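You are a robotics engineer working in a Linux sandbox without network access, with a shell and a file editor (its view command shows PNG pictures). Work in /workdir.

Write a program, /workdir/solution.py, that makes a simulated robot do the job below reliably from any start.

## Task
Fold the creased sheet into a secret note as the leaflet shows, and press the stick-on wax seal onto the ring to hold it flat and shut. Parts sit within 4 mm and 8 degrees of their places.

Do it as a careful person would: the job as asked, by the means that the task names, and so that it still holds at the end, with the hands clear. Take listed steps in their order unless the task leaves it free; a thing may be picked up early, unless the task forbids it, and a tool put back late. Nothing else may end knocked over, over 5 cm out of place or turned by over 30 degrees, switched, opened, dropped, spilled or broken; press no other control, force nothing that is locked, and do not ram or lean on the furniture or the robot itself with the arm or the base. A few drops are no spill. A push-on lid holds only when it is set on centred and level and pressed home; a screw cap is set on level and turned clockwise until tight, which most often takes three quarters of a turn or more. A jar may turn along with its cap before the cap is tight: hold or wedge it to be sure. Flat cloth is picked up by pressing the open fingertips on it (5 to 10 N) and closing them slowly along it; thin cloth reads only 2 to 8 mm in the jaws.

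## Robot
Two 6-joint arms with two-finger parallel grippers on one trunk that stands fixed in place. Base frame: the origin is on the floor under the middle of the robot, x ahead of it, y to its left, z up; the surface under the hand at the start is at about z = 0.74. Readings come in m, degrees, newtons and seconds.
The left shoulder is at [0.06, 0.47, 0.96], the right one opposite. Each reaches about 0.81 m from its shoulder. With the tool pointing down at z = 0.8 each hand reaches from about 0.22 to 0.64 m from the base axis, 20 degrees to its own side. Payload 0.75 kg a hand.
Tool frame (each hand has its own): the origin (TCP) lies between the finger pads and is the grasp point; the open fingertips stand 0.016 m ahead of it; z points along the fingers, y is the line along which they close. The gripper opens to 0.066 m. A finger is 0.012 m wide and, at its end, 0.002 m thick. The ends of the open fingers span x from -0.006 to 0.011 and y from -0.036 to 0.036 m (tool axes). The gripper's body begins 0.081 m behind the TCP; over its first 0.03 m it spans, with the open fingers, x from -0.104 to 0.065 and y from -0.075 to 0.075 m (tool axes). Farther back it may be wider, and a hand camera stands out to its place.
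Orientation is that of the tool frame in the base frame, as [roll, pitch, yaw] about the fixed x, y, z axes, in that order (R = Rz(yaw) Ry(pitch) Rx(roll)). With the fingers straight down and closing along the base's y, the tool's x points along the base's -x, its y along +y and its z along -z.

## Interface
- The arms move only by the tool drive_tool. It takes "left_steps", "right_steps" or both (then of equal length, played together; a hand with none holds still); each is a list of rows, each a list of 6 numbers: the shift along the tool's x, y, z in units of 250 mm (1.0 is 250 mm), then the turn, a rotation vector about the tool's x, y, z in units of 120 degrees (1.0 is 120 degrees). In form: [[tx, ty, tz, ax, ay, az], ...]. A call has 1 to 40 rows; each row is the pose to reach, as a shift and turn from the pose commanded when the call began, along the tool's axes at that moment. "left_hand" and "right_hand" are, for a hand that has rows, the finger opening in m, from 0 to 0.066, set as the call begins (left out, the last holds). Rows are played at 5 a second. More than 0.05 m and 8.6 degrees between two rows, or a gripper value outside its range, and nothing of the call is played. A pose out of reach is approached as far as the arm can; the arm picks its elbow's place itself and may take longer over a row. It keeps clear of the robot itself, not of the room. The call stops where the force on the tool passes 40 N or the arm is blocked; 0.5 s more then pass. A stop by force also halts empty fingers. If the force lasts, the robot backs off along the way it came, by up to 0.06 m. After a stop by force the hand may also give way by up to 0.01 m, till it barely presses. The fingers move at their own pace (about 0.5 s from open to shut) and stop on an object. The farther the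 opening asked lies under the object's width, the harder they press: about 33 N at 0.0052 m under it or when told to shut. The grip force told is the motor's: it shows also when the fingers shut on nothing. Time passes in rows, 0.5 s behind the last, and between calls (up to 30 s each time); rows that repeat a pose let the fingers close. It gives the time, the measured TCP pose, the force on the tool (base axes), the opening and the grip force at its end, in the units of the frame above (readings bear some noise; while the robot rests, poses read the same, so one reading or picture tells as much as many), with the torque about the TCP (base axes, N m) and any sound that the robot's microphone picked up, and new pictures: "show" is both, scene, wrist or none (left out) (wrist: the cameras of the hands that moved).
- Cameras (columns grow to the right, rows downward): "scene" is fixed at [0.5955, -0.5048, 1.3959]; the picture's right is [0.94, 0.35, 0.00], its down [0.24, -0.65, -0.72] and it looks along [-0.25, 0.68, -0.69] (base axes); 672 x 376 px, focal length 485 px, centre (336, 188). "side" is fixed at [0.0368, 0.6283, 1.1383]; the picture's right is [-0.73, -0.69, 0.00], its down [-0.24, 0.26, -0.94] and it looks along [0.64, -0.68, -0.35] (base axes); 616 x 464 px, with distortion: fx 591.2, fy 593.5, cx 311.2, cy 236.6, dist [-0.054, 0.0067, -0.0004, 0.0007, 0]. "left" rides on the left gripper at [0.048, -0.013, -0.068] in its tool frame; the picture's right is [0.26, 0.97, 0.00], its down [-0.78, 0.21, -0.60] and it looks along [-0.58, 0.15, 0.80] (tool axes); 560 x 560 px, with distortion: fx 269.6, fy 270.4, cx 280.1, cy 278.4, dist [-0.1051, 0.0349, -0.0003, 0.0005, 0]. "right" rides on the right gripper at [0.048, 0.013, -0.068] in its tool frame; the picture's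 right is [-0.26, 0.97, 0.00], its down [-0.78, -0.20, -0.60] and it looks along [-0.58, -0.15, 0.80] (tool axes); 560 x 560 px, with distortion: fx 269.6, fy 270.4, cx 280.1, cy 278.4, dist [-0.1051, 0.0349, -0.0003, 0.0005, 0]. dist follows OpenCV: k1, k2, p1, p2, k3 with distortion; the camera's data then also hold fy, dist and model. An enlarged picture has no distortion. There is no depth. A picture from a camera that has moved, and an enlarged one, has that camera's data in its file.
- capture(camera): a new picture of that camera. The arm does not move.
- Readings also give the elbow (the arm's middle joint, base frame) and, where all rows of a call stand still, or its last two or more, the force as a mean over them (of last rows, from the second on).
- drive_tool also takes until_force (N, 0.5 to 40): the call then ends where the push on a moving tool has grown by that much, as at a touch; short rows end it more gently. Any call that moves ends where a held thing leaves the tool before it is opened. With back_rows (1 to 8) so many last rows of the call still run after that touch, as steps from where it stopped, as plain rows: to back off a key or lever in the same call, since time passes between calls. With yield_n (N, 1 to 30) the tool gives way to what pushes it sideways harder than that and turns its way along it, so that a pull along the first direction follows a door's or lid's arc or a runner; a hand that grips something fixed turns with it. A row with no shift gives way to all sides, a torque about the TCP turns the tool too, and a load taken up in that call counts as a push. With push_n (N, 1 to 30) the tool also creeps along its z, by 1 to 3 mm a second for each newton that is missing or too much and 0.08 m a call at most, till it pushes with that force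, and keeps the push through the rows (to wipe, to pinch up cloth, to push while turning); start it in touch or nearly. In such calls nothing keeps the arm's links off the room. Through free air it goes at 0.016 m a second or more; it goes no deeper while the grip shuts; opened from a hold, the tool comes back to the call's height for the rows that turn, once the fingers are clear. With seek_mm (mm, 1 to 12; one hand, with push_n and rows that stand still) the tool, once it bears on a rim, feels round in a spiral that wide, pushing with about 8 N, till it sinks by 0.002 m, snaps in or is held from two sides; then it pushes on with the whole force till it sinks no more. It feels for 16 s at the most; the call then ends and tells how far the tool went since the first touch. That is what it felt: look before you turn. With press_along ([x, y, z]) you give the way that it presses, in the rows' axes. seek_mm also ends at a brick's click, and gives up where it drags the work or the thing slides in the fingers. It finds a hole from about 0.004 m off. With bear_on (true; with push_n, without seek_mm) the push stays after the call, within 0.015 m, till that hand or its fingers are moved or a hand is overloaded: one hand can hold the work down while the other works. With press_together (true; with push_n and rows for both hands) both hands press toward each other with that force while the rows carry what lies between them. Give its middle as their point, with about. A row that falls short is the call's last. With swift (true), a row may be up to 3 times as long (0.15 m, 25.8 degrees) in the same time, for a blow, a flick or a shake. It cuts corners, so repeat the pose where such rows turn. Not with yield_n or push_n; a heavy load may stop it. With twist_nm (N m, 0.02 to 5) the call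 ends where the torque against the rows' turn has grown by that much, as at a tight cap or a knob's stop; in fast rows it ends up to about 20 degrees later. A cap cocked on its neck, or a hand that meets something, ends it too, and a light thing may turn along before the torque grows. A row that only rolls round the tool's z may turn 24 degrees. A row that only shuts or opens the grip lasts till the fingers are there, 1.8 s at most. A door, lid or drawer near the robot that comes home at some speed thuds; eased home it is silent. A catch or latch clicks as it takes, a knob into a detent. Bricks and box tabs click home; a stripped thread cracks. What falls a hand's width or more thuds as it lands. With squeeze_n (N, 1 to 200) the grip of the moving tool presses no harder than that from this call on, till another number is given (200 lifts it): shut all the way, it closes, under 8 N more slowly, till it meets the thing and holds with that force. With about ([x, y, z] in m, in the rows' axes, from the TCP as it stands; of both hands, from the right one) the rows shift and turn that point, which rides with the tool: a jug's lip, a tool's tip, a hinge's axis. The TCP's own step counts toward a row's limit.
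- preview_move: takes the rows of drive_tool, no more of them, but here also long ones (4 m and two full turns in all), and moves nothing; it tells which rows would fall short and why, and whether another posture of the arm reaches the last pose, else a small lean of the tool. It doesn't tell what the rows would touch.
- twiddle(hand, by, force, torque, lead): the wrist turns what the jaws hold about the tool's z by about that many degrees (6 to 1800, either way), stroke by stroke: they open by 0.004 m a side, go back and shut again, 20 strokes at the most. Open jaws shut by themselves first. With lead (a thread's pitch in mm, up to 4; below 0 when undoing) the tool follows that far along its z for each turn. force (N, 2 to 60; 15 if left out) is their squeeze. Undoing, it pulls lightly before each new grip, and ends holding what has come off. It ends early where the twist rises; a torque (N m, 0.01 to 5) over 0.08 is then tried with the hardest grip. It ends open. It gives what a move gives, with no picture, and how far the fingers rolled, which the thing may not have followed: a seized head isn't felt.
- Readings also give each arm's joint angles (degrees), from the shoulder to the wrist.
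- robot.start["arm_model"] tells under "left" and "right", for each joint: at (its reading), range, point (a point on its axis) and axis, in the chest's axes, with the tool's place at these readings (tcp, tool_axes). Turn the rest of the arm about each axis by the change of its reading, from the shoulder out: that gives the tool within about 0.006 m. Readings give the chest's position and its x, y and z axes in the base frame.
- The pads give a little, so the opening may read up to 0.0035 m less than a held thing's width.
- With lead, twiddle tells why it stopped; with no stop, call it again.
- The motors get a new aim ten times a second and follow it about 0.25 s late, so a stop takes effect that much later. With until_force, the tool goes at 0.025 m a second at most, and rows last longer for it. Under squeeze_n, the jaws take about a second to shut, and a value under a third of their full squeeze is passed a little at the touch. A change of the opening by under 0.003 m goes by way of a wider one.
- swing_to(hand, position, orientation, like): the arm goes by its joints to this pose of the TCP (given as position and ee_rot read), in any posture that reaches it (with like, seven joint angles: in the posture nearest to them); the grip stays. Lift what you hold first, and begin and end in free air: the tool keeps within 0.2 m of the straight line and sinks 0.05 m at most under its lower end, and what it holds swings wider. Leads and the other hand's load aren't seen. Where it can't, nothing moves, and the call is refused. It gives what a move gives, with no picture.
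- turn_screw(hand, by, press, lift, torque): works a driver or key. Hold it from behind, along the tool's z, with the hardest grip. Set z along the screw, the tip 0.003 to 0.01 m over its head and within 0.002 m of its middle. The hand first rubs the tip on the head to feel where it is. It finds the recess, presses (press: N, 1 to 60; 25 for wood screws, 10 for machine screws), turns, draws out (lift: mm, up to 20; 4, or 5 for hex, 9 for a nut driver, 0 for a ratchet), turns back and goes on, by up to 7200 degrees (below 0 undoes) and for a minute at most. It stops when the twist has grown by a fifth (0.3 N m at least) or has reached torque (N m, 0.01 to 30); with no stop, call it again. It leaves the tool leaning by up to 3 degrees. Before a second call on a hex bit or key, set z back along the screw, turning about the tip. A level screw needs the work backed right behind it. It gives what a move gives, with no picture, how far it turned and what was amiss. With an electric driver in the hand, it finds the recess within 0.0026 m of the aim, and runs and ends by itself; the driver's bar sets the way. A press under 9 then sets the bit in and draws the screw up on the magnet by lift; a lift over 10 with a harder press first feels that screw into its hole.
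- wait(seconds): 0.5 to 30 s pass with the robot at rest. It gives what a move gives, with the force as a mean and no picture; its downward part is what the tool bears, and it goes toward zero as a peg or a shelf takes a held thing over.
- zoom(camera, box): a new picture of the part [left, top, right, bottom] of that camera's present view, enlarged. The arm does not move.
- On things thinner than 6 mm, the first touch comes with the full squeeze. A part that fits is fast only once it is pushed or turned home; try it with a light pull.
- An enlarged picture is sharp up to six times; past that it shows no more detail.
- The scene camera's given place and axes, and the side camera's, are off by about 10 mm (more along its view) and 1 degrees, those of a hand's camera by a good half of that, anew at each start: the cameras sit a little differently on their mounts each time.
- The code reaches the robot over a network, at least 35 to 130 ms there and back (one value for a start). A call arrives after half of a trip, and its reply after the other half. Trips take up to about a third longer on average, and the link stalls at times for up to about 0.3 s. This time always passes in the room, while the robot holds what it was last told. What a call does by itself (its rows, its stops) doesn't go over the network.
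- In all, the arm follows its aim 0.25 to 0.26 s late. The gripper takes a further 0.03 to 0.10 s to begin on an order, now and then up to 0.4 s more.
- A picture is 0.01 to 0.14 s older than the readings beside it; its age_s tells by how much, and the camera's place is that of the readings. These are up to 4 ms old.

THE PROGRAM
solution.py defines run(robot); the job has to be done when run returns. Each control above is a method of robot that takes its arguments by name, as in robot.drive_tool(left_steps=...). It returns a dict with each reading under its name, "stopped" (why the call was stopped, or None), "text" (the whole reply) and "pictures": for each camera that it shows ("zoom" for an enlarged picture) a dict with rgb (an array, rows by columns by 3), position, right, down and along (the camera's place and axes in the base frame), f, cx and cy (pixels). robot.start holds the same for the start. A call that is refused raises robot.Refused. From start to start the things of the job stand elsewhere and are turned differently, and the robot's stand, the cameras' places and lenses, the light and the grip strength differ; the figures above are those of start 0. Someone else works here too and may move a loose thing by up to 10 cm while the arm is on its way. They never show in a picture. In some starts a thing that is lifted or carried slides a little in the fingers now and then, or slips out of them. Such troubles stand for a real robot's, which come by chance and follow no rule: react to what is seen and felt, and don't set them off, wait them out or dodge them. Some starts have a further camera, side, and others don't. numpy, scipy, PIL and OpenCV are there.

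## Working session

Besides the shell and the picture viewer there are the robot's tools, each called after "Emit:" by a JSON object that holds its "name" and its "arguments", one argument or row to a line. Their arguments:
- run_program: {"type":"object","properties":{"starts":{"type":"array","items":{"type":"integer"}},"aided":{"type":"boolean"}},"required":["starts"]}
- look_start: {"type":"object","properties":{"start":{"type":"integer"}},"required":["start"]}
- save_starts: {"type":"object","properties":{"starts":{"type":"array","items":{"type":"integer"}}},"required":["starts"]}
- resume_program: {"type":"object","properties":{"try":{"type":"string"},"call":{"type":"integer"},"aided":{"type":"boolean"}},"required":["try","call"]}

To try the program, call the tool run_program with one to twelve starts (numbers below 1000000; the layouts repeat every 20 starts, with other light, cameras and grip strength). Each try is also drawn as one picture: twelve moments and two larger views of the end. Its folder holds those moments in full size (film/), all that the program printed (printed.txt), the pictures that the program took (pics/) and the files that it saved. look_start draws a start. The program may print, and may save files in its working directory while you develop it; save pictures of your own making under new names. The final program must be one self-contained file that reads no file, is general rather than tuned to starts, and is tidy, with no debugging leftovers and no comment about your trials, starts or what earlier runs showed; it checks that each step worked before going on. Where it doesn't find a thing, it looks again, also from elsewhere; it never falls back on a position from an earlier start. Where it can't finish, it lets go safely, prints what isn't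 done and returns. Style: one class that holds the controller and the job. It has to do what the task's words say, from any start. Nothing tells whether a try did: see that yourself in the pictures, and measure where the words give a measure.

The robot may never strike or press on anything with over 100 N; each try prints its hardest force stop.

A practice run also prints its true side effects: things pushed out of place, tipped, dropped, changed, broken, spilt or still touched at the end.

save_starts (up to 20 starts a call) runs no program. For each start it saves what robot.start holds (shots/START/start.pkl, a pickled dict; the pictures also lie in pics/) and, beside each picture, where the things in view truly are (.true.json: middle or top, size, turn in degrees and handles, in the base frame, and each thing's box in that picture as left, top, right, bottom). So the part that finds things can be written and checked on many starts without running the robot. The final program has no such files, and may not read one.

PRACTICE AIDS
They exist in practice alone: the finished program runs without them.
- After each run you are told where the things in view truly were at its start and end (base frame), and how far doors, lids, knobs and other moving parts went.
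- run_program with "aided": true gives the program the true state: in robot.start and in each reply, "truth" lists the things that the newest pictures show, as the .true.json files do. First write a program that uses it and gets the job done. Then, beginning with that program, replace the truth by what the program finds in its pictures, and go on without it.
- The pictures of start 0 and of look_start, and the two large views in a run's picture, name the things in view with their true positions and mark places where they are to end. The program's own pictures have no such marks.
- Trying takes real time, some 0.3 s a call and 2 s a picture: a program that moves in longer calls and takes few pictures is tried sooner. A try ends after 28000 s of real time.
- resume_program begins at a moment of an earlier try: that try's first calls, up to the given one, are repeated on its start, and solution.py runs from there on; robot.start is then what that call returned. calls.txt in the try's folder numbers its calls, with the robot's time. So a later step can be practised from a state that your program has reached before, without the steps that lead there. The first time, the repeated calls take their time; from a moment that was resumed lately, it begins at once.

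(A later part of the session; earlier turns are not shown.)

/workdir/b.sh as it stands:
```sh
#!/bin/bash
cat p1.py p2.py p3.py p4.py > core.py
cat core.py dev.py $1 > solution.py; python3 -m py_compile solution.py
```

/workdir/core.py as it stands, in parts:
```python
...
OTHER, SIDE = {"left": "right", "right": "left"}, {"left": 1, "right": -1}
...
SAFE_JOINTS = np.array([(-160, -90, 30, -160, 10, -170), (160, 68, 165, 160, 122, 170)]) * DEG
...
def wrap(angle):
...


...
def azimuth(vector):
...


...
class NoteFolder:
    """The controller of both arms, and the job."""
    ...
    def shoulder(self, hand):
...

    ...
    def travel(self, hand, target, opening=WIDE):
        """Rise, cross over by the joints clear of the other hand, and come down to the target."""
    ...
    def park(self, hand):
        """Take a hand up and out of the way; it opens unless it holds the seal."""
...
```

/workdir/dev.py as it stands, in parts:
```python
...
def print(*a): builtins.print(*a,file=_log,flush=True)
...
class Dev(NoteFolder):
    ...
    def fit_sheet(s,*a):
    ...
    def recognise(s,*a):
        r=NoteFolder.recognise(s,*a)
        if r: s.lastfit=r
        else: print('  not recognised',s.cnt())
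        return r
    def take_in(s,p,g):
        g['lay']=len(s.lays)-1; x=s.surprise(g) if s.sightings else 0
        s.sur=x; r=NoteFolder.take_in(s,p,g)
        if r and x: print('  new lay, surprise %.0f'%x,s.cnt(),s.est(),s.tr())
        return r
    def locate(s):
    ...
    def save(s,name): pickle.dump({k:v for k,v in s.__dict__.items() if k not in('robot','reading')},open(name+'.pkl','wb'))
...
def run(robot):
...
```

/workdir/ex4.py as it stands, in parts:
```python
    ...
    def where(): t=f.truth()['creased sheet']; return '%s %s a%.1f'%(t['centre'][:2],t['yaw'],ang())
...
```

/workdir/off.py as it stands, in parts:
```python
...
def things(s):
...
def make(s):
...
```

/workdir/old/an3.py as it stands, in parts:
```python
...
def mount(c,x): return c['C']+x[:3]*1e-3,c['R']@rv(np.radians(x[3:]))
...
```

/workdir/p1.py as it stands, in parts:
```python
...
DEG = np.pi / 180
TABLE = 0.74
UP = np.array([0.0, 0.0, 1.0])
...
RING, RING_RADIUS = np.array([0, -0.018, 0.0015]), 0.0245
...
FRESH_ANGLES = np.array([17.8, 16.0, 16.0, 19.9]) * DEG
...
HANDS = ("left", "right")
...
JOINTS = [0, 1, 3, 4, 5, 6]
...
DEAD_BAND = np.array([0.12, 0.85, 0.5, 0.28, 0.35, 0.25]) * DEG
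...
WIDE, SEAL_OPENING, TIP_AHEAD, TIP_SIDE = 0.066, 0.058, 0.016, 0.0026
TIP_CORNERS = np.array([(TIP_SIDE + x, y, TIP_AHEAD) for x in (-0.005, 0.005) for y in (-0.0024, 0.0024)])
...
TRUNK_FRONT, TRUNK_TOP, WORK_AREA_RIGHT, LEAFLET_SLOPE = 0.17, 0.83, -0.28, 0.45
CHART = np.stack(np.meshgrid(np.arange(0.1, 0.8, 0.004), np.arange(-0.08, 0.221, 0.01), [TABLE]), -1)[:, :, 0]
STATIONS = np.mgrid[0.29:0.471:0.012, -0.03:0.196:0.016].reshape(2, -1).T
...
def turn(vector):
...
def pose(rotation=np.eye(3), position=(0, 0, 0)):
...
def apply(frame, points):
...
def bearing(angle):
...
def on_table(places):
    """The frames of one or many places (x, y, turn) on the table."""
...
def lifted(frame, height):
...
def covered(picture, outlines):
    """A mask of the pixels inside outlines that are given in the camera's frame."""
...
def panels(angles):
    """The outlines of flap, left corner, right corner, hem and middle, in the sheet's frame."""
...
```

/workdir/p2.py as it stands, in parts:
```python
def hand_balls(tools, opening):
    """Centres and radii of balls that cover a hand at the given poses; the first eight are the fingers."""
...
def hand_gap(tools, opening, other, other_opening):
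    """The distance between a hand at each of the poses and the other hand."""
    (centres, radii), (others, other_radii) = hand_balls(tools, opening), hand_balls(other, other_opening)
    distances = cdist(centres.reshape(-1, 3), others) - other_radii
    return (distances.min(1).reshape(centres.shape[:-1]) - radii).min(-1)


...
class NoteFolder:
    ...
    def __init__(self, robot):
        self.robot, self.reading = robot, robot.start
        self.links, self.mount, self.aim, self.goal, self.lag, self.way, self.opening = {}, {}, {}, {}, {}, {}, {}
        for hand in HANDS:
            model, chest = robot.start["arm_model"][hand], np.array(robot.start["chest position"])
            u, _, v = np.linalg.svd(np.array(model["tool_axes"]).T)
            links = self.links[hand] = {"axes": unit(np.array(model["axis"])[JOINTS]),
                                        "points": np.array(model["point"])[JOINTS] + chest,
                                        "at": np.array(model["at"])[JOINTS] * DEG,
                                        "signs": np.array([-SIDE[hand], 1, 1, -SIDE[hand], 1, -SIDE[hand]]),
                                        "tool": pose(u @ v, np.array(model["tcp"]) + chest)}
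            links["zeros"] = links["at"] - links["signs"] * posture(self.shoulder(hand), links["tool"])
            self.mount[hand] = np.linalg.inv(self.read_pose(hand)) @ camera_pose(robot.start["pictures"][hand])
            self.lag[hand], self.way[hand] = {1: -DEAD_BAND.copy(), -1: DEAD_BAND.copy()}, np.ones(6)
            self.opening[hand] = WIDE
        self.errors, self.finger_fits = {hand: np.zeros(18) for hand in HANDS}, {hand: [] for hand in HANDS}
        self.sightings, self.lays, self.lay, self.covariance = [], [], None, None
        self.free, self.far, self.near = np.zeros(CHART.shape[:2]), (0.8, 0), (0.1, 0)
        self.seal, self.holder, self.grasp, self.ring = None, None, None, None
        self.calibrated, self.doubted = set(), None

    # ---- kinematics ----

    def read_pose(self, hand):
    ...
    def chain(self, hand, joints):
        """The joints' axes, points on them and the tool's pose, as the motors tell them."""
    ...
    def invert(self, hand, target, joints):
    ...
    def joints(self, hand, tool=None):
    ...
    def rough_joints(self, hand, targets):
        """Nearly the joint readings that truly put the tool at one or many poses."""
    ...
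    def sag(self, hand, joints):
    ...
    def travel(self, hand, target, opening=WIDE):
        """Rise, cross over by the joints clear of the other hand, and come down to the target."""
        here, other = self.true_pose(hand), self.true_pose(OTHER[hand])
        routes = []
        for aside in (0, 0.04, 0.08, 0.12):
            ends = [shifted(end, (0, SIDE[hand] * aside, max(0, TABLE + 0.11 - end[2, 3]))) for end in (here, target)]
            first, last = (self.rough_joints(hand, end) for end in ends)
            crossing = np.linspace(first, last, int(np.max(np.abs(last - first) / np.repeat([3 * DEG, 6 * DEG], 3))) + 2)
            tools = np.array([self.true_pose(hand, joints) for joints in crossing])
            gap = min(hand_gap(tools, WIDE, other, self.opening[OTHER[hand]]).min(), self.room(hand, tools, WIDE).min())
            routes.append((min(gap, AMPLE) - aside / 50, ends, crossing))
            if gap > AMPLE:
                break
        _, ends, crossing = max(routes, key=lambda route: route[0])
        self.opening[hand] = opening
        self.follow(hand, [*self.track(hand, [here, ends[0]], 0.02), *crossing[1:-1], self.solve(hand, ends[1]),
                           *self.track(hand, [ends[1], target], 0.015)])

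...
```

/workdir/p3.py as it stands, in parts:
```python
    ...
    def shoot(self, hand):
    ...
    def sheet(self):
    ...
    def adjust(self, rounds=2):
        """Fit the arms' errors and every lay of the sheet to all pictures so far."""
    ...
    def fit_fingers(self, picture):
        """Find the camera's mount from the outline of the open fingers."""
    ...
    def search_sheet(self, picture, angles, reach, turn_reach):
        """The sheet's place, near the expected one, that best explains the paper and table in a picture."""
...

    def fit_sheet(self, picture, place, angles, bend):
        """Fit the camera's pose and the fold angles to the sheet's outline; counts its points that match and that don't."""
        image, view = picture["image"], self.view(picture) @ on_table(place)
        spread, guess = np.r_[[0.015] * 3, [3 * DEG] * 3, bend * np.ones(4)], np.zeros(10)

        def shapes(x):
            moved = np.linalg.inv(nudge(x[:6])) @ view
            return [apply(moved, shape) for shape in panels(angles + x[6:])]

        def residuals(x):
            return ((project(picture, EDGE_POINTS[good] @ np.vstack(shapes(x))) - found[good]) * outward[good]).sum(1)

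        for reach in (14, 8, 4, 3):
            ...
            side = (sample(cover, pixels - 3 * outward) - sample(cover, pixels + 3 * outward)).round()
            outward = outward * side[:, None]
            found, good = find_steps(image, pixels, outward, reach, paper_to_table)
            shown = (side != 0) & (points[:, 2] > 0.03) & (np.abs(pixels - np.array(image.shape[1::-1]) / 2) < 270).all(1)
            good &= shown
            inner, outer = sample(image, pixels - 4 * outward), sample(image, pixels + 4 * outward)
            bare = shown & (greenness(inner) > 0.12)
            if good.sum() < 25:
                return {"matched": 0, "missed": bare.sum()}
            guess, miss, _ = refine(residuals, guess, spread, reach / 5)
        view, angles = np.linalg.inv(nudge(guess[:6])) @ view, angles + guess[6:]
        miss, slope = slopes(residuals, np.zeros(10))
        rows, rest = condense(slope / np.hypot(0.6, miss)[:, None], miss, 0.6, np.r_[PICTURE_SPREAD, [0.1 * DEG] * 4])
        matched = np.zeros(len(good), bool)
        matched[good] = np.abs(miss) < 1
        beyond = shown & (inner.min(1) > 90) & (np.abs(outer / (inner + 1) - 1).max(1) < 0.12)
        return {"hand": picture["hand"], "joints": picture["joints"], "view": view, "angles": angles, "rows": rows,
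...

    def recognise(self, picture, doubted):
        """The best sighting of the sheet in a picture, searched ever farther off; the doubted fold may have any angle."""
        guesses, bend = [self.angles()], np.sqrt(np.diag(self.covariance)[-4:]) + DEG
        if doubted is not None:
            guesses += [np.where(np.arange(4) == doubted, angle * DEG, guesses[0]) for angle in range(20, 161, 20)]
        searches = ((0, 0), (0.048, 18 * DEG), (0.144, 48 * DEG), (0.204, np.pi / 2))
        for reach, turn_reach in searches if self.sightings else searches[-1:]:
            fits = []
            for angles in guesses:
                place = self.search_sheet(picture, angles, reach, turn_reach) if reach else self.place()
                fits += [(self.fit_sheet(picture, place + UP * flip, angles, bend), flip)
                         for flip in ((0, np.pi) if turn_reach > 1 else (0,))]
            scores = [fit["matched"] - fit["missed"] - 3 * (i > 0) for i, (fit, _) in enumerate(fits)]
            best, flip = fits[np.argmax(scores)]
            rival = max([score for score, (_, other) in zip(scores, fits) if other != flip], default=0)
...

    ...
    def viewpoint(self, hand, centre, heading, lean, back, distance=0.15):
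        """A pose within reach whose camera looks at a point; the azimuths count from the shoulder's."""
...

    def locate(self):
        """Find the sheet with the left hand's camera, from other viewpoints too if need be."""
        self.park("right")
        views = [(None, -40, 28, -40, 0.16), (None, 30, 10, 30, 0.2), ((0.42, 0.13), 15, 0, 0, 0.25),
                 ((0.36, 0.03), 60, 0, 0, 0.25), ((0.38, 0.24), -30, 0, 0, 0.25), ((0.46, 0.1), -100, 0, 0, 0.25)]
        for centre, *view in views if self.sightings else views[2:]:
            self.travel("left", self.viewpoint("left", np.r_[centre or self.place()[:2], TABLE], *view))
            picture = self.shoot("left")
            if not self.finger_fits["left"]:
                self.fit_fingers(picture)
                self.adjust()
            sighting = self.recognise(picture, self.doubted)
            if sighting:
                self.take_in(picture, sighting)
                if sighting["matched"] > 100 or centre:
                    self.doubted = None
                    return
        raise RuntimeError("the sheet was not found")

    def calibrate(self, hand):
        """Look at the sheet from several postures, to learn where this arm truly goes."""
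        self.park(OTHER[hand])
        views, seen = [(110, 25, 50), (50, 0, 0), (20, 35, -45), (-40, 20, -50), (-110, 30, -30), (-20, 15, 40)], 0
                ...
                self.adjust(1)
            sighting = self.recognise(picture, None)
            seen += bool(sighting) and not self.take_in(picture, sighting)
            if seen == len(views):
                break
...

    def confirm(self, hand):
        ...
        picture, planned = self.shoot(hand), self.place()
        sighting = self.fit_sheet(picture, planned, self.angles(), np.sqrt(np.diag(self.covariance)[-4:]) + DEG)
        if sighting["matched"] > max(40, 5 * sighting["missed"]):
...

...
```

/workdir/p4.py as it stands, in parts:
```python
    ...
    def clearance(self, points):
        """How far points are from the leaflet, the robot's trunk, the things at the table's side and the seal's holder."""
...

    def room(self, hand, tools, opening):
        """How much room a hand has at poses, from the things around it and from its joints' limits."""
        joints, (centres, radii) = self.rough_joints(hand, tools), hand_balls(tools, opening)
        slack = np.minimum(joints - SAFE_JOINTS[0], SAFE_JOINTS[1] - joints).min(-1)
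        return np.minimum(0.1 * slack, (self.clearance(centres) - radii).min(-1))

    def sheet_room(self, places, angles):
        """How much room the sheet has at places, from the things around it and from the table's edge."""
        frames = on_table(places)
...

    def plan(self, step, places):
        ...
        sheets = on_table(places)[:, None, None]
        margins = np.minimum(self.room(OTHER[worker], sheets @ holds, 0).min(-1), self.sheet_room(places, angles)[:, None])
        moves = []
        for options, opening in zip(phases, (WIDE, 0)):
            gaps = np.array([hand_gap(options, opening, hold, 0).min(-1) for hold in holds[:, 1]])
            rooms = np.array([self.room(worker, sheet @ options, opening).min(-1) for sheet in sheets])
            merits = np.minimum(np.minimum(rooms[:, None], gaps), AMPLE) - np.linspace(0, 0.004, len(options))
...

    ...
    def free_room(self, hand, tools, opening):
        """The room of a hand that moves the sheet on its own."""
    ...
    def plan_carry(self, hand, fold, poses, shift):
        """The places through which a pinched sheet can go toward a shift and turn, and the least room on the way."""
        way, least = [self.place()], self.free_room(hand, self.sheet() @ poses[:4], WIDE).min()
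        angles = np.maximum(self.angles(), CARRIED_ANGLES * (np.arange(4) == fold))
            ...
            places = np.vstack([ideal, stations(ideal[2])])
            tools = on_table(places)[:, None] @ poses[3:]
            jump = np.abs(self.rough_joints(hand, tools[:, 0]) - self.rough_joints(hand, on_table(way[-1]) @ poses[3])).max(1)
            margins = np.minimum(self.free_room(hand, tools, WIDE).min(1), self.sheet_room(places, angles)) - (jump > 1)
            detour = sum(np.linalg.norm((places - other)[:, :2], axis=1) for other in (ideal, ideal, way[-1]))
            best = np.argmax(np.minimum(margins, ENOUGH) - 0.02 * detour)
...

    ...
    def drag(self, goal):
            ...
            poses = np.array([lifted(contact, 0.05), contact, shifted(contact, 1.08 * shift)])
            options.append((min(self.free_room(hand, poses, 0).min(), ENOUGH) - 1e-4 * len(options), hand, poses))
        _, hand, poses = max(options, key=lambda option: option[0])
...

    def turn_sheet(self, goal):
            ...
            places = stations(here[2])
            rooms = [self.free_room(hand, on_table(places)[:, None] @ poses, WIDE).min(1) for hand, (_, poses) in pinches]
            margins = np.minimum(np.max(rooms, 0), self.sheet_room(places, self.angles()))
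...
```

Emit:
{"name": "run_program", "arguments": {
  "starts": [9,12],
  "aided": true
}}

```text
start 9: the program crashed; ended at 18 s after 9 calls; force stops 0; side effects: none; picture: runs/032_start9/film.png
truly, at the start (base frame, m): creased sheet middle [0.424, 0.106, 0.74], turned -24.0 degrees; stick-on wax seal middle [0.434, -0.175, 0.787], turned -71.0 degrees; creased sheet left corner middle [0.279, 0.069, 0.751], turned to -16.0 degrees (shut -180.0, open 0.0); creased sheet front flap middle [0.392, 0.036, 0.75], turned to 17.8 degrees (shut 180.0, open 0.0); creased sheet hem middle [0.453, 0.171, 0.749], turned to 19.9 degrees (shut 180.0, open 0.0); seal holder middle [0.464, -0.165, 0.762], turned -71.0 degrees; grooved post middle [0.365, -0.365, 0.785], turned 0.0 degrees; creased sheet right corner middle [0.492, -0.027, 0.751], turned to -16.0 degrees (shut -180.0, open 0.0); grooved post middle [0.43, -0.365, 0.785], turned 180.0 degrees; grooved post middle [0.365, -0.43, 0.785], turned -90.0 degrees; grooved post middle [0.43, -0.43, 0.785], turned -90.0 degrees
truly, at the end (base frame, m): creased sheet middle [0.424, 0.106, 0.74], turned -24.0 degrees; stick-on wax seal middle [0.434, -0.175, 0.787], turned -71.0 degrees; grooved post middle [0.365, -0.365, 0.785], turned 0.0 degrees; grooved post middle [0.43, -0.365, 0.785], turned 180.0 degrees; grooved post middle [0.365, -0.43, 0.785], turned -90.0 degrees; grooved post middle [0.43, -0.43, 0.785], turned -90.0 degrees; creased sheet hem middle [0.453, 0.171, 0.749], turned to 19.9 degrees (shut 180.0, open 0.0); creased sheet front flap middle [0.392, 0.036, 0.75], turned to 17.8 degrees (shut 180.0, open 0.0); seal holder middle [0.464, -0.165, 0.762],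 turned -71.0 degrees; creased sheet left corner middle [0.279, 0.069, 0.751], turned to -16.0 degrees (shut -180.0, open 0.0); creased sheet right corner middle [0.492, -0.027, 0.751], turned to -16.0 degrees (shut -180.0, open 0.0); post box roof middle [0.56, -0.395, 0.765], turned -90.0 degrees; post box base middle [0.485, -0.57, 0.75], turned -90.0 degrees; leaflet middle [0.804, -0.007, 0.873], turned -94.0 degrees
truly, parts that move: creased sheet left corner turns from -180 (shut) to 0 (open) degrees: -16 at the start, -16 to -16 on the way, -16 at the end; creased sheet front flap turns from 180 (shut) to 0 (open) degrees: 17.8 at the start, 17.8 to 17.8 on the way, 17.8 at the end; creased sheet hem turns from 180 (shut) to 0 (open) degrees: 19.9 at the start, 19.9 to 19.9 on the way, 19.9 at the end; creased sheet right corner turns from -180 (shut) to 0 (open) degrees: -16 at the start, -16 to -16 on the way, -16 at the end
Traceback (most recent call last):
  File "solution.py", line 1358, in run
    try: f=Dev(robot); f.run(); print('END t%.0f'%f.reading['t'],f.tr(),f.ts(),'real %.0f'%(time.time()-t))
                       ~~~~~^^
  File "solution.py", line 1270, in run
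    self.persist(self.prepare)
    ~~~~~~~~~~~~^^^^^^^^^^^^^^
  File "solution.py", line 1250, in persist
    self.locate()
    ~~~~~~~~~~~^^
  File "solution.py", line 1330, in locate
    logged('locate',lambda s,a,r:s.cnt()+' '+s.est(),True)(s)
    ~~~~~~~~~~~~~~~~~~~~~~~~~~~~~~~~~~~~~~~~~~~~~~~~~~~~~~^^^
  File "solution.py", line 1293, in method
    try: r=getattr(NoteFolder,name)(s,*a,**k)
           ~~~~~~~~~~~~~~~~~~~~~~~~^^^^^^^^^^
  File "solution.py", line 862, in locate
    sighting = self.recognise(picture, self.doubted)
  File "solution.py", line 1320, in recognise
    r=NoteFolder.recognise(s,*a)
  File "solution.py", line 795, in recognise
    guesses, bend = [self.angles()], np.sqrt(np.diag(self.covariance)[-4:]) + DEG
                     ~~~~~~~~~~~^^
  File "solution.py", line 646, in angles
    return self.lay["now"][3:].copy()
           ~~~~~~~~^^^^^^^
TypeError: 'NoneType' object is not subscriptable

start 12: the program crashed; ended at 18 s after 9 calls; force stops 0; side effects: none; picture: runs/032_start12/film.png
truly, at the start (base frame, m): creased sheet middle [0.467, 0.042, 0.74], turned -92.0 degrees; stick-on wax seal middle [0.343, -0.218, 0.787], turned -90.0 degrees; seal holder middle [0.375, -0.217, 0.762], turned -90.0 degrees; creased sheet left corner middle [0.379, 0.163, 0.751], turned to -16.0 degrees (shut -180.0, open 0.0); creased sheet front flap middle [0.391, 0.045, 0.75], turned to 17.9 degrees (shut 180.0, open 0.0); grooved post middle [0.38, -0.415, 0.785], turned -180.0 degrees; grooved post middle [0.315, -0.415, 0.785], turned 0.0 degrees; creased sheet right corner middle [0.37, -0.072, 0.751], turned to -16.0 degrees (shut -180.0, open 0.0); creased sheet hem middle [0.539, 0.039, 0.749], turned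 to 20.0 degrees (shut 180.0, open 0.0); grooved post middle [0.38, -0.48, 0.785], turned -90.0 degrees; grooved post middle [0.315, -0.48, 0.785], turned -90.0 degrees; post box roof middle [0.51, -0.445, 0.765], turned -90.0 degrees; leaflet middle [0.706, 0.005, 0.873], turned -89.0 degrees
truly, at the end (base frame, m): creased sheet middle [0.467, 0.042, 0.74], turned -92.0 degrees; stick-on wax seal middle [0.343, -0.218, 0.787], turned -90.0 degrees; grooved post middle [0.315, -0.415, 0.785], turned 0.0 degrees; grooved post middle [0.38, -0.415, 0.785], turned -180.0 degrees; seal holder middle [0.375, -0.217, 0.762], turned -90.0 degrees; grooved post middle [0.315, -0.48, 0.785], turned -90.0 degrees; grooved post middle [0.38, -0.48, 0.785], turned -90.0 degrees; creased sheet left corner middle [0.379, 0.163, 0.751], turned to -16.0 degrees (shut -180.0, open 0.0); creased sheet front flap middle [0.391, 0.045, 0.75], turned to 17.9 degrees (shut 180.0, open 0.0); creased sheet hem middle [0.539, 0.039, 0.749], turned to 20.0 degrees (shut 180.0, open 0.0); post box roof middle [0.51, -0.445, 0.765], turned -90.0 degrees; creased sheet right corner middle [0.37, -0.072, 0.751], turned to -16.0 degrees (shut -180.0, open 0.0); leaflet middle [0.706, 0.005, 0.873], turned -89.0 degrees; post box base middle [0.435, -0.62, 0.75], turned -90.0 degrees
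truly, parts that move: creased sheet left corner turns from -180 (shut) to 0 (open) degrees: -16 at the start, -16 to -16 on the way, -16 at the end; creased sheet front flap turns from 180 (shut) to 0 (open) degrees: 17.9 at the start, 17.9 to 17.9 on the way, 17.9 at the end; creased sheet right corner turns from -180 (shut) to 0 (open) degrees: -16 at the start, -16 to -16 on the way, -16 at the end; creased sheet hem turns from 180 (shut) to 0 (open) degrees: 20 at the start, 20 to 20 on the way, 20 at the end
Traceback (most recent call last):
  File "solution.py", line 1358, in run
    try: f=Dev(robot); f.run(); print('END t%.0f'%f.reading['t'],f.tr(),f.ts(),'real %.0f'%(time.time()-t))
                       ~~~~~^^
  File "solution.py", line 1270, in run
    self.persist(self.prepare)
    ~~~~~~~~~~~~^^^^^^^^^^^^^^
  File "solution.py", line 1250, in persist
    self.locate()
    ~~~~~~~~~~~^^
  File "solution.py", line 1330, in locate
    logged('locate',lambda s,a,r:s.cnt()+' '+s.est(),True)(s)
    ~~~~~~~~~~~~~~~~~~~~~~~~~~~~~~~~~~~~~~~~~~~~~~~~~~~~~~^^^
  File "solution.py", line 1293, in method
    try: r=getattr(NoteFolder,name)(s,*a,**k)
           ~~~~~~~~~~~~~~~~~~~~~~~~^^^^^^^^^^
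  File "solution.py", line 862, in locate
    sighting = self.recognise(picture, self.doubted)
  File "solution.py", line 1320, in recognise
    r=NoteFolder.recognise(s,*a)
  File "solution.py", line 795, in recognise
    guesses, bend = [self.angles()], np.sqrt(np.diag(self.covariance)[-4:]) + DEG
                     ~~~~~~~~~~~^^
  File "solution.py", line 646, in angles
    return self.lay["now"][3:].copy()
           ~~~~~~~~^^^^^^^
TypeError: 'NoneType' object is not subscriptable
```

```bash
cd /workdir; python3 - <<'E'
p=open('p2.py').read()
p=p.replace('''        self.calibrated, self.doubted = set(), None
''','''        self.calibrated, self.doubted = set(), None
        self.expect((*WORK_AREA_MIDDLE, 0), FRESH_ANGLES, 0.2)
''')
open('p2.py','w').write(p)
p=open('p1.py').read()
p=p.replace('''CHART = np''','''WORK_AREA_MIDDLE = (0.42, 0.13)
CHART = np''')
open('p1.py','w').write(p)
p=open('p3.py').read()
p=p.replace("((0.42, 0.13), 15, 0, 0, 0.25)","(WORK_AREA_MIDDLE, 15, 0, 0, 0.25)")
open('p3.py','w').write(p)
E
cat > mock.py <<'E'
# smoke test: kinematic robot, flat-shaded pictures, the sheet does what the controller expects
import os,sys,inspect
exec(open('/workdir/off.py').read())
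os.makedirs('/tmp/mock'+sys.argv[1],exist_ok=True); os.chdir('/tmp/mock'+sys.argv[1])
exec(open('/workdir/dev.py').read())
class Mock:
    class Refused(Exception): pass
    def __init__(s,n):
        s.k=make(n); s.start=s.k.robot.start; s.k.reading=s.start; s.T=things(n); s.lay=s.k.lay['now'].copy(); s.t=0
        if n in(7,9,19): s.k.far=(0.7,0)
        s.q={h:s.k.joints(h) for h in HANDS}; s.cmd={h:s.k.read_pose(h) for h in HANDS}; s.w={h:WIDE for h in HANDS}; s.held=None
        t=s.T['stick-on wax seal']; s.seal=pose(turn(UP*t['yaw']*DEG),np.array(t['centre'])-UP*.002); s.hold=s.seal.copy()
    def tool(s,h): return s.k.chain(h,s.q[h])[2]
    def read(s):
        r={'t':s.t,'stopped':None,'text':'','pictures':{}}
        for h in HANDS:
            T=s.tool(h); q=np.zeros(7); q[JOINTS]=s.q[h]/DEG
            r.update({h+'_position':T[:3,3].tolist(),h+'_ee_rot':Rotation.from_matrix(T[:3,:3]).as_euler('xyz',degrees=True).tolist(),h+'_joint angles':q.round(1).tolist(),h+'_gripper_width':s.w[h]})
        return r
    def swing_to(s,hand,**k): s.cmd[hand]=s.tool(hand); return s.read()
    def drive_tool(s,**k):
        for h in HANDS:
            if h+'_steps' not in k: continue
            s.w[h]=k.get(h+'_hand',s.w[h])
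            if h=='right':
                if s.w[h]==0 and (s.held is not None or (np.linalg.norm(apply(s.tool(h),(0,0,.016))-s.seal[:3,3])<.006)):
                    s.w[h]=.0445; s.held=np.linalg.inv(s.tool(h))@s.seal if s.held is None else s.held
                else: s.held=None
            for r in k[h+'_steps']:
                c=s.cmd[h]@pose(turn(np.array(r[3:])*120*DEG),np.array(r[:3])*.25); a=s.k.invert(h,c,s.q[h]); a=a+s.k.sag(h,a)
                s.q[h]=np.clip(s.q[h],a-DEAD_BAND,a+DEAD_BAND); s.t+=.2
                T=s.tool(h); z=apply(T,TIP_CORNERS)[:,2].min()-TABLE
                if z<0: s.q[h]=s.k.invert(h,lifted(T,-z),s.q[h])
            s.cmd[h]=c; s.t+=.5
            if s.held is not None: s.seal=s.tool('right')@s.held
        return s.read()
    def capture(s,camera):
        p=dict(s.start['pictures'][camera]); C=s.tool(camera)@s.k.mount[camera]; V=np.linalg.inv(C)
        p.update(position=C[:3,3],right=C[:3,0],down=C[:3,1],along=C[:3,2])
        big=dict(p,rgb=np.zeros((1680,1680,3)),f=p['f']*3,fy=p['fy']*3,cx=p['cx']*3,cy=p['cy']*3); im=np.full((1680,1680,3),120,'u1')
        def fill(pts,c): im[covered(big,[apply(V,pts)])>0]=c
        far=s.k.far; 
        for y in np.arange(-.5,.4,.1):
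            fill([(s.k.near[0],y,TABLE),(far[0]+far[1]*y,y,TABLE),(far[0]+far[1]*(y+.1),y+.1,TABLE),(s.k.near[0],y+.1,TABLE)],(70,120,80))
        S=on_table(s.lay[:3]); circle=bearing(np.arange(24)*15*DEG)
        for sh in panels(s.lay[3:]): fill(apply(S,sh),(220,220,220))
        if s.lay[6]>2.5: fill(apply(S,RING+circle*.0255),(120,120,120)); fill(apply(S,RING+circle*.0235),(220,220,220))
        fill(apply(s.hold,[(-.035,0,0),(.035,0,0),(.035,.068,0),(-.035,.068,0)]),(50,50,50))
        fill(apply(s.seal,circle*.023+UP*.004),(170,30,30)); fill(apply(s.seal,bearing(np.pi/2+np.arange(10)*36*DEG)*np.tile([.0148,.0057],5)[:,None]+UP*.004),(220,170,30))
        p['rgb']=cv2.resize(im,(560,560),interpolation=cv2.INTER_AREA); r=s.read(); r['pictures']={camera:p}; return r
m=Mock(int(sys.argv[1]))
class M(Dev):
    def expect(s,*a,**k):
        Dev.expect(s,*a,**k)
        if inspect.stack()[1].function not in('take_in','__init__'): m.lay=s.lay['now'].copy()
try: f=M(m); f.run(); print('END',m.t,np.linalg.inv(on_table(m.lay[:3]))@m.seal[:,3]*1e3)
except Exception: print(traceback.format_exc()[-900:])
E
./b.sh; (timeout 500 python3 mock.py 12 & timeout 500 python3 mock.py 16; wait); cut -c1-170 /tmp/mock12/log.txt | tail -40; echo; cut -c1-170 /tmp/mock16/log.txt | tail -40
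```

```text
t368 bring 1 margin 15.2 | T - - - -
  confirm left 304/4 sur 53 d [ 0.2 -0.2 -0.1]
t412 fold 1 | T - - - -
t423 locate 208/11 E [178. 162.   6.  23.] [397.  53.   0.] | T - - - -
  confirm left 183/4 sur 2 d [ 0.1  0.  -0. ]
t435 drag [338.   98.    0.5] | T - - - -
t440 locate 179/11 E [178. 162.   6.  23.] [338.  98.   1.] | T - - - -
  confirm right 198/6 sur 2 d [-0.3 -0.2  0.1]
t453 bring 2 margin 18.3 | T - - - -
  confirm left 107/7 sur 4 d [ 0.1  0.1 -0.1]
t498 fold 2 | T - - - -
t510 locate 171/11 E [177. 162. 163.  23.] [338.  98.   1.] | T - - - -
  confirm right 245/0 sur 2 d [ 0.1 -0.1  0. ]
t523 bring 3 margin 19.9 | T - - - -
  confirm left 201/5 sur 1 d [ 0.3 -0.  -0.1]
t573 fold 3 | T - - - -
  new lay, surprise 689 325/28 E [173. 164. 164.  65.] [338.  99.   1.] | T - - - -
t584 locate 325/28 E [173. 164. 164.  65.] [338.  99.   1.] | T - - - -
!! t594 confirm RuntimeError('the sheet has been moved') | T - - - -
  confirm right 150/133 sur -1 d [0. 0. 0.]
t604 locate 331/27 E [174. 164. 164.  65.] [338.  99.   1.] | T - - - -
!! t614 confirm RuntimeError('the sheet has been moved') | T - - - -
  confirm right 150/136 sur -1 d [0. 0. 0.]
t624 locate 330/29 E [174. 164. 164.  65.] [338.  99.   1.] | T - - - -
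!! t634 confirm RuntimeError('the sheet has been moved') | T - - - -
  confirm right 150/134 sur -1 d [0. 0. 0.]
t644 locate 330/29 E [174. 164. 164.  65.] [338.  99.   1.] | T - - - -
!! t654 confirm RuntimeError('the sheet has been moved') | T - - - -
  confirm right 151/132 sur -1 d [0. 0. 0.]
t664 locate 329/29 E [174. 164. 164.  65.] [338.  99.   1.] | T - - - -
!! t674 confirm RuntimeError('the sheet has been moved') | T - - - -
  confirm right 152/133 sur -1 d [0. 0. 0.]
t684 locate 326/32 E [174. 164. 164.  65.] [338.  99.   1.] | T - - - -
!! t695 confirm RuntimeError('the sheet has been moved') | T - - - -
  confirm right 152/110 sur -1 d [0. 0. 0.]
t704 locate 330/29 E [174. 164. 164.  65.] [338.  99.   1.] | T - - - -
!! t715 confirm RuntimeError('the sheet has been moved') | T - - - -
  confirm right 152/134 sur -1 d [0. 0. 0.]
Not done: hem, seal (the sheet has been moved).
END 719.100000000022 [   2.3 -316.2   45.  1000. ]

t137 locate 139/6 E [19. 16. 20. 21.] [399.  34. -91.] | T - - - -
  confirm left 66/0 sur 24 d [ 0.4 -0.6 -0.2]
t147 drag [398.  34. -91.] | T - - - -
t147 turn_sheet [326.  66.   0.] -> [397.8  34.5 -91. ] fold None | T - - - -
t150 locate 140/6 E [20. 16. 21. 21.] [398.  34. -91.] | T - - - -
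  confirm right 67/0 sur 0 d [-0.1 -0.1 -0. ]
t170 drag [410. -30. -91.] | T - - - -
t170 turn_sheet [326.  66.   0.] -> [410.1 -29.9 -91. ] fold None | T - - - -
t180 locate 143/6 E [20. 16. 22. 21.] [411. -30. -91.] | T - - - -
  confirm left 120/7 sur 3 d [ 0.4 -0.   0.7]
t202 turn_sheet [326.  66.   0.] -> [326.  66.   0.] fold 0 | T - - - -
t208 locate 156/6 E [50. 18. 22. 22.] [326.  66.  -0.] | T - - - -
  confirm left 113/4 sur 1 d [-0.3  0.2  0. ]
t215 bring 0 margin 19.6 | T - - - -
  confirm right 149/5 sur 13 d [ 0.3  0.3 -0.2]
t262 fold 0 | T - - - -
  new lay, surprise 150 296/33 E [133.   0.   0.  21.] [327.  66.  -0.] | T - - - -
t266 locate 296/33 E [133.   0.   0.  21.] [327.  66.  -0.] | T - - - -
!! t269 confirm RuntimeError('the sheet has been moved') | T - - - -
  confirm left 43/63 sur -1 d [0. 0. 0.]
t279 locate 301/31 E [133.   0.   0.  21.] [327.  66.  -0.] | T - - - -
!! t282 confirm RuntimeError('the sheet has been moved') | T - - - -
  confirm left 43/63 sur -1 d [0. 0. 0.]
t291 locate 301/31 E [133.   0.   0.  21.] [327.  66.  -0.] | T - - - -
!! t295 confirm RuntimeError('the sheet has been moved') | T - - - -
  confirm left 43/63 sur -1 d [0. 0. 0.]
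t304 locate 301/31 E [133.   0.   0.  21.] [327.  66.  -0.] | T - - - -
!! t307 confirm RuntimeError('the sheet has been moved') | T - - - -
  confirm left 43/63 sur -1 d [0. 0. 0.]
t316 locate 301/31 E [133.   0.   0.  21.] [327.  66.  -0.] | T - - - -
!! t320 confirm RuntimeError('the sheet has been moved') | T - - - -
  confirm left 44/63 sur -1 d [0. 0. 0.]
t329 locate 301/31 E [133.   0.   0.  21.] [327.  66.  -0.] | T - - - -
!! t332 confirm RuntimeError('the sheet has been moved') | T - - - -
  confirm left 43/63 sur -1 d [0. 0. 0.]
t342 locate 301/31 E [133.   0.   0.  21.] [327.  66.  -0.] | T - - - -
!! t345 confirm RuntimeError('the sheet has been moved') | T - - - -
  confirm left 44/63 sur -1 d [0. 0. 0.]
Not done: front flap, left corner, right corner, hem, seal (the sheet has been moved).
END 349.0999999999908 [  -6.9 -295.7   45.  1000. ]
```

```bash
cd /workdir; python3 - <<'E'
p=open('p3.py').read()
a=p.index('    def recognise(self'); b=p.index('    def take_in')
p=p[:a]+'''    def recognise(self, pictures):
        """Sightings of the sheet that agree in all the pictures, searched ever farther off; a doubted fold may have any angle."""
        guesses = [self.angles()]
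        if self.doubted is not None:
            guesses += [np.where(np.arange(4) == self.doubted, angle * DEG, guesses[0]) for angle in range(15, 176, 20)]
        searches = ((0, 0), (0.048, 18 * DEG), (0.144, 48 * DEG), (0.204, np.pi / 2))
        for reach, turn_reach in searches if self.sightings else searches[-1:]:
            trials = []
            for angles in guesses:
                place = self.search_sheet(pictures[-1], angles, reach, turn_reach) if reach else self.place()
                for flip in (0, np.pi) if turn_reach > 1 else (0,):
                    fits = [self.fit_sheet(picture, place + UP * flip, angles) for picture in pictures]
                    score = sum(min(fit["matched"], 80) / 2 - fit["missed"] for fit in fits) - 2 * bool(trials)
                    trials.append((score - np.ptp([fit["angles"] for fit in fits], axis=0).max() / (2 * DEG), flip, fits))
            score, flip, fits = max(trials, key=lambda trial: trial[0])
            clear = all(score > rival + 8 for rival, other, _ in trials if other != flip)
            if clear and all(fit["matched"] > max(50, 4 * fit["missed"]) for fit in fits):
                return fits
        return []

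'''+p[b:]
p=p.replace("def fit_sheet(self, picture, place, angles, bend):","def fit_sheet(self, picture, place, angles):")
p=p.replace('''        spread, guess = np.r_[[0.015] * 3, [3 * DEG] * 3, bend * np.ones(4)], np.zeros(10)
''','''        spread, guess = np.r_[[0.015] * 3, [3 * DEG] * 3, np.sqrt(np.diag(self.covariance)[-4:]) + DEG], np.zeros(10)
''')
p=p.replace('''return {"matched": 0, "missed": bare.sum()}''','''return {"angles": angles, "matched": 0, "missed": bare.sum()}''')
p=p.replace("sighting = self.fit_sheet(picture, planned, self.angles(), np.sqrt(np.diag(self.covariance)[-4:]) + DEG)","sighting = self.fit_sheet(picture, planned, self.angles())")
a=p.index('    def locate(self'); b=p.index('    def calibrate')
p=p[:a]+'''    def locate(self):
        """Find the sheet with the left hand's camera, from other viewpoints too if need be; a doubted fold takes two views."""
        self.park("right")
        side = np.clip(wrap(self.place()[2] + np.pi / 2 - azimuth(self.shoulder("left") - self.sheet()[:3, 3])) / DEG, -60, 10)
        views = [(None, side, 46, side, 0.16), (None, 30, 10, 30, 0.2), (WORK_AREA_MIDDLE, 15, 0, 0, 0.25),
                 ((0.36, 0.03), 60, 0, 0, 0.25), ((0.38, 0.24), -30, 0, 0, 0.25), ((0.46, 0.1), -100, 0, 0, 0.25)]
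        count, pictures = 1 if self.doubted is None else 2, []
        for centre, *view in views[2 - count if self.sightings else 2:]:
            self.travel("left", self.viewpoint("left", np.r_[centre or self.place()[:2], TABLE], *view))
            pictures = [*pictures, self.shoot("left")][-count:]
            if not self.finger_fits["left"]:
                self.fit_fingers(pictures[-1])
                self.adjust()
            sightings = self.recognise(pictures) if len(pictures) == count else []
            for picture, sighting in zip(pictures, sightings):
                self.take_in(picture, sighting)
            if sightings:
                self.doubted = None
                return
        raise RuntimeError("the sheet was not found")

'''+p[b:]
p=p.replace('''            sighting = self.recognise(picture, None)
            seen += bool(sighting) and not self.take_in(picture, sighting)
''','''            for sighting in self.recognise([picture]):
                seen += not self.take_in(picture, sighting)
''')
open('p3.py','w').write(p)
p=open('dev.py').read()
p=p.replace('''        if r: s.lastfit=r
''','''        if r: s.lastfit=r[-1]
        if len(r)>1: print('  views',[('%d/%d'%(g['matched'],g['missed']),(g['angles']/DEG).round().tolist()) for g in r])
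        elif r: pass
''')
p=p.replace("        r=NoteFolder.recognise(s,*a)\n","        if len(a[0])>1 or not s.sightings: s.rec=a[0]; s.save('rec_%.0f'%s.reading['t']); del s.rec\n        r=NoteFolder.recognise(s,*a)\n")
open('dev.py','w').write(p)
E
./b.sh; (timeout 570 python3 mock.py 12 & timeout 570 python3 mock.py 16; wait); cut -c1-170 /tmp/mock12/log.txt | grep -v confirm | tail -22; echo; cut -c1-170 /tmp/mock16/log.txt | grep -v "  confirm" | tail -30
```

```text
t832 seal_note False miss 0.0  | T - - - -
  views [('320/19', [175.0, 176.0, 177.0, 179.0]), ('255/0', [179.0, 179.0, 179.0, 179.0])]
t846 locate 255/0 E [177. 176. 177. 179.] [338.  18.  -0.] | T - - - -
t865 bring 4 margin 20.0 | T - - - -
t870 find_seal [334.3  -5.4   0.1] z741 holder [ 374.9 -217.9]  
t879 pick_seal [334.   -6.9  -0.3] w 0.0445  
t887 set_seal ring [  0.  -17.8   1.5] grasp [  0.1   3.  -90. ]  | T - - - -
t912 seal_note False miss 0.0  | T - - - -
  views [('324/15', [175.0, 176.0, 177.0, 179.0]), ('255/1', [179.0, 179.0, 179.0, 179.0])]
t926 locate 255/1 E [177. 176. 177. 179.] [338.  18.  -0.] | T - - - -
t945 bring 4 margin 20.0 | T - - - -
t951 find_seal [334.5  -4.9   0.1] z741 holder [ 374.9 -217.9]  
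t959 pick_seal [334.1  -6.8  -0.2] w 0.0445  
t967 set_seal ring [  0.  -17.8   1.5] grasp [  0.1   3.1 -89.9]  | T - - - -
t992 seal_note False miss 0.0  | T - - - -
  views [('329/12', [175.0, 177.0, 177.0, 179.0]), ('253/2', [179.0, 179.0, 179.0, 178.0])]
t1006 locate 253/2 E [177. 176. 177. 179.] [338.  18.  -0.] | T - - - -
t1026 bring 4 margin 20.0 | T - - - -
t1031 find_seal [334.6  -4.7   0.5] z741 holder [ 374.9 -217.9]  
!! t1040 pick_seal RuntimeError('the seal is not in the hand') | T - - - -
Not done: seal (the seal is not in the hand).
END 1052.6000000000765 [  -3.7  -22.2   -5.5 1000. ]

t323 fold 1 | T - - - -
  views [('236/4', [174.0, 162.0, 16.0, 26.0]), ('201/5', [175.0, 162.0, 18.0, 26.0])]
t341 locate 201/5 E [174. 162.  17.  26.] [338. -30. -30.] | T - - - -
t358 turn_sheet [338. -30.  60.] -> [350. -30.  15.] fold 3 | T - - - -
  views [('234/4', [174.0, 162.0, 17.0, 26.0]), ('228/9', [175.0, 161.0, 17.0, 26.0])]
t371 locate 228/9 E [174. 162.  16.  26.] [350. -30.  15.] | T - - - -
!! t383 glide RuntimeError('the left wrist cannot turn that far') | T - - - -
  views [('235/4', [174.0, 162.0, 16.0, 26.0]), ('225/13', [174.0, 162.0, 16.0, 26.0])]
t401 locate 225/13 E [174. 162.  16.  26.] [350. -30.  15.] | T - - - -
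!! t413 glide RuntimeError('the left wrist cannot turn that far') | T - - - -
  views [('236/4', [174.0, 162.0, 16.0, 26.0]), ('225/13', [174.0, 162.0, 16.0, 26.0])]
t431 locate 225/13 E [174. 162.  16.  26.] [350. -30.  15.] | T - - - -
!! t443 glide RuntimeError('the left wrist cannot turn that far') | T - - - -
  views [('235/5', [174.0, 162.0, 16.0, 26.0]), ('225/12', [174.0, 162.0, 16.0, 26.0])]
t461 locate 225/12 E [174. 162.  16.  26.] [350. -30.  15.] | T - - - -
!! t473 glide RuntimeError('the left wrist cannot turn that far') | T - - - -
  views [('235/5', [174.0, 162.0, 16.0, 26.0]), ('224/13', [174.0, 162.0, 16.0, 26.0])]
t491 locate 224/13 E [174. 162.  16.  26.] [350. -30.  15.] | T - - - -
!! t503 glide RuntimeError('the left wrist cannot turn that far') | T - - - -
  views [('235/5', [174.0, 162.0, 16.0, 26.0]), ('223/12', [174.0, 162.0, 16.0, 26.0])]
t520 locate 223/12 E [174. 162.  16.  26.] [350. -30.  15.] | T - - - -
!! t532 glide RuntimeError('the left wrist cannot turn that far') | T - - - -
  views [('235/5', [174.0, 162.0, 16.0, 26.0]), ('223/12', [174.0, 162.0, 16.0, 26.0])]
t550 locate 223/12 E [174. 162.  16.  26.] [350. -30.  15.] | T - - - -
!! t562 glide RuntimeError('the left wrist cannot turn that far') | T - - - -
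  views [('236/4', [174.0, 162.0, 16.0, 26.0]), ('223/12', [174.0, 162.0, 16.0, 26.0])]
t580 locate 223/12 E [174. 162.  16.  26.] [350. -30.  15.] | T - - - -
!! t592 glide RuntimeError('the left wrist cannot turn that far') | T - - - -
Not done: right corner, hem, seal (the left wrist cannot turn that far).
END 595.4999999999987 [ -81.8 -185.1   45.  1000. ]
```

```bash
cd /workdir; grep -n "seal\|Not" /tmp/mock12/log.txt | head -12 | cut -c1-170; python3 - <<'E'
p=open('p4.py').read()
a=p.index('    def room(self'); b=p.index('    def sheet_room')
p=p[:a]+'''    def room(self, hand, tools, opening):
        """The least room that a hand has through series of poses, from the things around it and its joints' limits."""
        joints, (centres, radii) = self.rough_joints(hand, tools), hand_balls(tools, opening)
        slack = np.minimum(joints - SAFE_JOINTS[0], SAFE_JOINTS[1] - joints).min((-1, -2))
        flips = (np.abs(np.diff(joints, axis=-2)) > 2).any((-1, -2))
        return np.minimum(0.1 * slack, (self.clearance(centres) - radii).min((-1, -2))) - flips

'''+p[b:]
p=p.replace("self.room(OTHER[worker], sheets @ holds, 0).min(-1)","self.room(OTHER[worker], sheets @ holds, 0)")
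p=p.replace("self.room(worker, sheet @ options, opening).min(-1)","self.room(worker, sheet @ options, opening)")
p=p.replace("hand_gap(options, opening, hold, 0).min(-1)","hand_gap(options, opening, hold, 0)")
p=p.replace("self.sheet() @ poses[:4], WIDE).min()","self.sheet() @ poses[:4], WIDE)")
p=p.replace('''            tools = on_table(places)[:, None] @ poses[3:]
            jump = np.abs(self.rough_joints(hand, tools[:, 0]) - self.rough_joints(hand, on_table(way[-1]) @ poses[3])).max(1)
            margins = np.minimum(self.free_room(hand, tools, WIDE).min(1), self.sheet_room(places, angles)) - (jump > 1)
''','''            tools = on_table(places)[:, None] @ poses[2:]
            tools[:, 0] = on_table(way[-1]) @ poses[3]
            margins = np.minimum(self.free_room(hand, tools, WIDE), self.sheet_room(places, angles))
''')
p=p.replace("self.free_room(hand, poses, 0).min()","self.free_room(hand, poses, 0)")
p=p.replace("@ poses, WIDE).min(1) for","@ poses, WIDE) for")
open('p4.py','w').write(p)
p=open('p2.py').read()
p=p.replace('''    """The distance between a hand at each of the poses and the other hand."""''','''    """The least distance between a hand that goes through series of poses and the other hand."""''')
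p=p.replace("return (distances.min(1).reshape(centres.shape[:-1]) - radii).min(-1)","return (distances.min(1).reshape(centres.shape[:-1]) - radii).min((-1, -2))")
p=p.replace("self.opening[OTHER[hand]]).min(), self.room(hand, tools, WIDE).min())","self.opening[OTHER[hand]]), self.room(hand, tools, WIDE))")
open('p2.py','w').write(p)
E
sed -i "s/T=s.tool(h); z=apply(T,TIP_CORNERS)\[:,2\].min()-TABLE/T=s.tool(h); z=apply(T,TIP_CORNERS)[:,2].min()-TABLE-(.0015 if s.held is not None else 0)/" mock.py
./b.sh; (timeout 570 python3 mock.py 12 & timeout 570 python3 mock.py 16; wait); cut -c1-170 /tmp/mock12/log.txt | grep -v confirm | tail -12; echo; cut -c1-170 /tmp/mock16/log.txt | grep -v "  confirm\|views\|locate" | tail -22
```

```text
4:t79 find_seal [ 342.9 -218.1  -89.9] z785 holder [ 374.9 -218.1]  
42:t460 find_seal [ 342.9 -218.   -89.8] z785 holder [ 374.9 -217.9]  
43:t472 pick_seal [ 342.9 -217.9  -90. ] w 0.0445  
46:t485 set_seal ring [  0.  -17.8   1.5] grasp [  0.1   2.7 -90. ]  | T - - - -
47:t510 seal_note False miss 0.0  | T - - - -
53:t549 find_seal [333.9  -6.9   0. ] z741 holder [ 374.9 -217.9]  
54:t557 pick_seal [333.7  -7.2  -0.2] w 0.0445  
57:t565 set_seal ring [  0.  -17.8   1.5] grasp [  0.    2.7 -90. ]  | T - - - -
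58:t590 seal_note False miss 0.0  | T - - - -
64:t629 find_seal [333.9  -6.5  -0.1] z741 holder [ 374.9 -217.9]  
65:t638 pick_seal [333.8  -7.2  -0.2] w 0.0445  
68:t645 set_seal ring [  0.  -17.8   1.5] grasp [  0.1   2.7 -90. ]  | T - - - -
  views [('308/19', [175.0, 177.0, 177.0, 179.0]), ('237/9', [179.0, 179.0, 179.0, 179.0])]
t926 locate 237/9 E [177. 176. 177. 179.] [338.  18.  -0.] | T - - - -
t945 bring 4 margin 20.0 | T - - - -
t951 find_seal [334.   -7.2   0.2] z741 holder [ 374.9 -217.9]  
!! t959 pick_seal RuntimeError('the seal is not in the hand') | T - - - -
  views [('307/20', [175.0, 177.0, 177.0, 179.0]), ('237/6', [179.0, 179.0, 179.0, 179.0])]
t985 locate 237/6 E [177. 177. 177. 179.] [338.  18.  -0.] | T - - - -
t1005 bring 4 margin 20.0 | T - - - -
t1010 find_seal [334.   -7.2   0.4] z741 holder [ 374.9 -217.9]  
!! t1019 pick_seal RuntimeError('the seal is not in the hand') | T - - - -
Not done: seal (the seal is not in the hand).
END 1031.5000000000734 [  -4.9  -26.8    4.8 1000. ]

t1033 drag [338.  178.   37.4] | T - - - -
t1033 turn_sheet [338. -30.  60.] -> [338.  178.   37.5] fold None | T - - - -
!! t1036 bring RuntimeError('there is no room for both hands') | T - - - -
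t1049 drag [338.  178.   37.5] | T - - - -
t1049 turn_sheet [338. -30.  60.] -> [338.1 178.   37.5] fold None | T - - - -
t1060 drag [338.  178.   37.5] | T - - - -
t1060 turn_sheet [338. -30.  60.] -> [338.1 178.   37.5] fold None | T - - - -
t1071 drag [338.  178.   37.4] | T - - - -
t1071 turn_sheet [338. -30.  60.] -> [338.  178.   37.5] fold None | T - - - -
t1082 drag [338.  178.   37.4] | T - - - -
t1082 turn_sheet [338. -30.  60.] -> [338.1 178.   37.4] fold None | T - - - -
t1093 drag [338.  178.   37.4] | T - - - -
t1093 turn_sheet [338. -30.  60.] -> [338.1 178.   37.4] fold None | T - - - -
t1105 drag [338.  178.   37.4] | T - - - -
t1105 turn_sheet [338. -30.  60.] -> [338.1 178.   37.4] fold None | T - - - -
t1116 drag [338.  178.   37.4] | T - - - -
t1116 turn_sheet [338. -30.  60.] -> [338.1 178.   37.4] fold None | T - - - -
t1127 drag [338.  178.   37.4] | T - - - -
t1127 turn_sheet [338. -30.  60.] -> [338.1 178.   37.4] fold None | T - - - -
!! t1130 bring RuntimeError('there is no room for both hands') | T - - - -
Not done: right corner, hem, seal (there is no room for both hands).
END 1132.2000000000874 [-263.1 -312.4   45.  1000. ]
```

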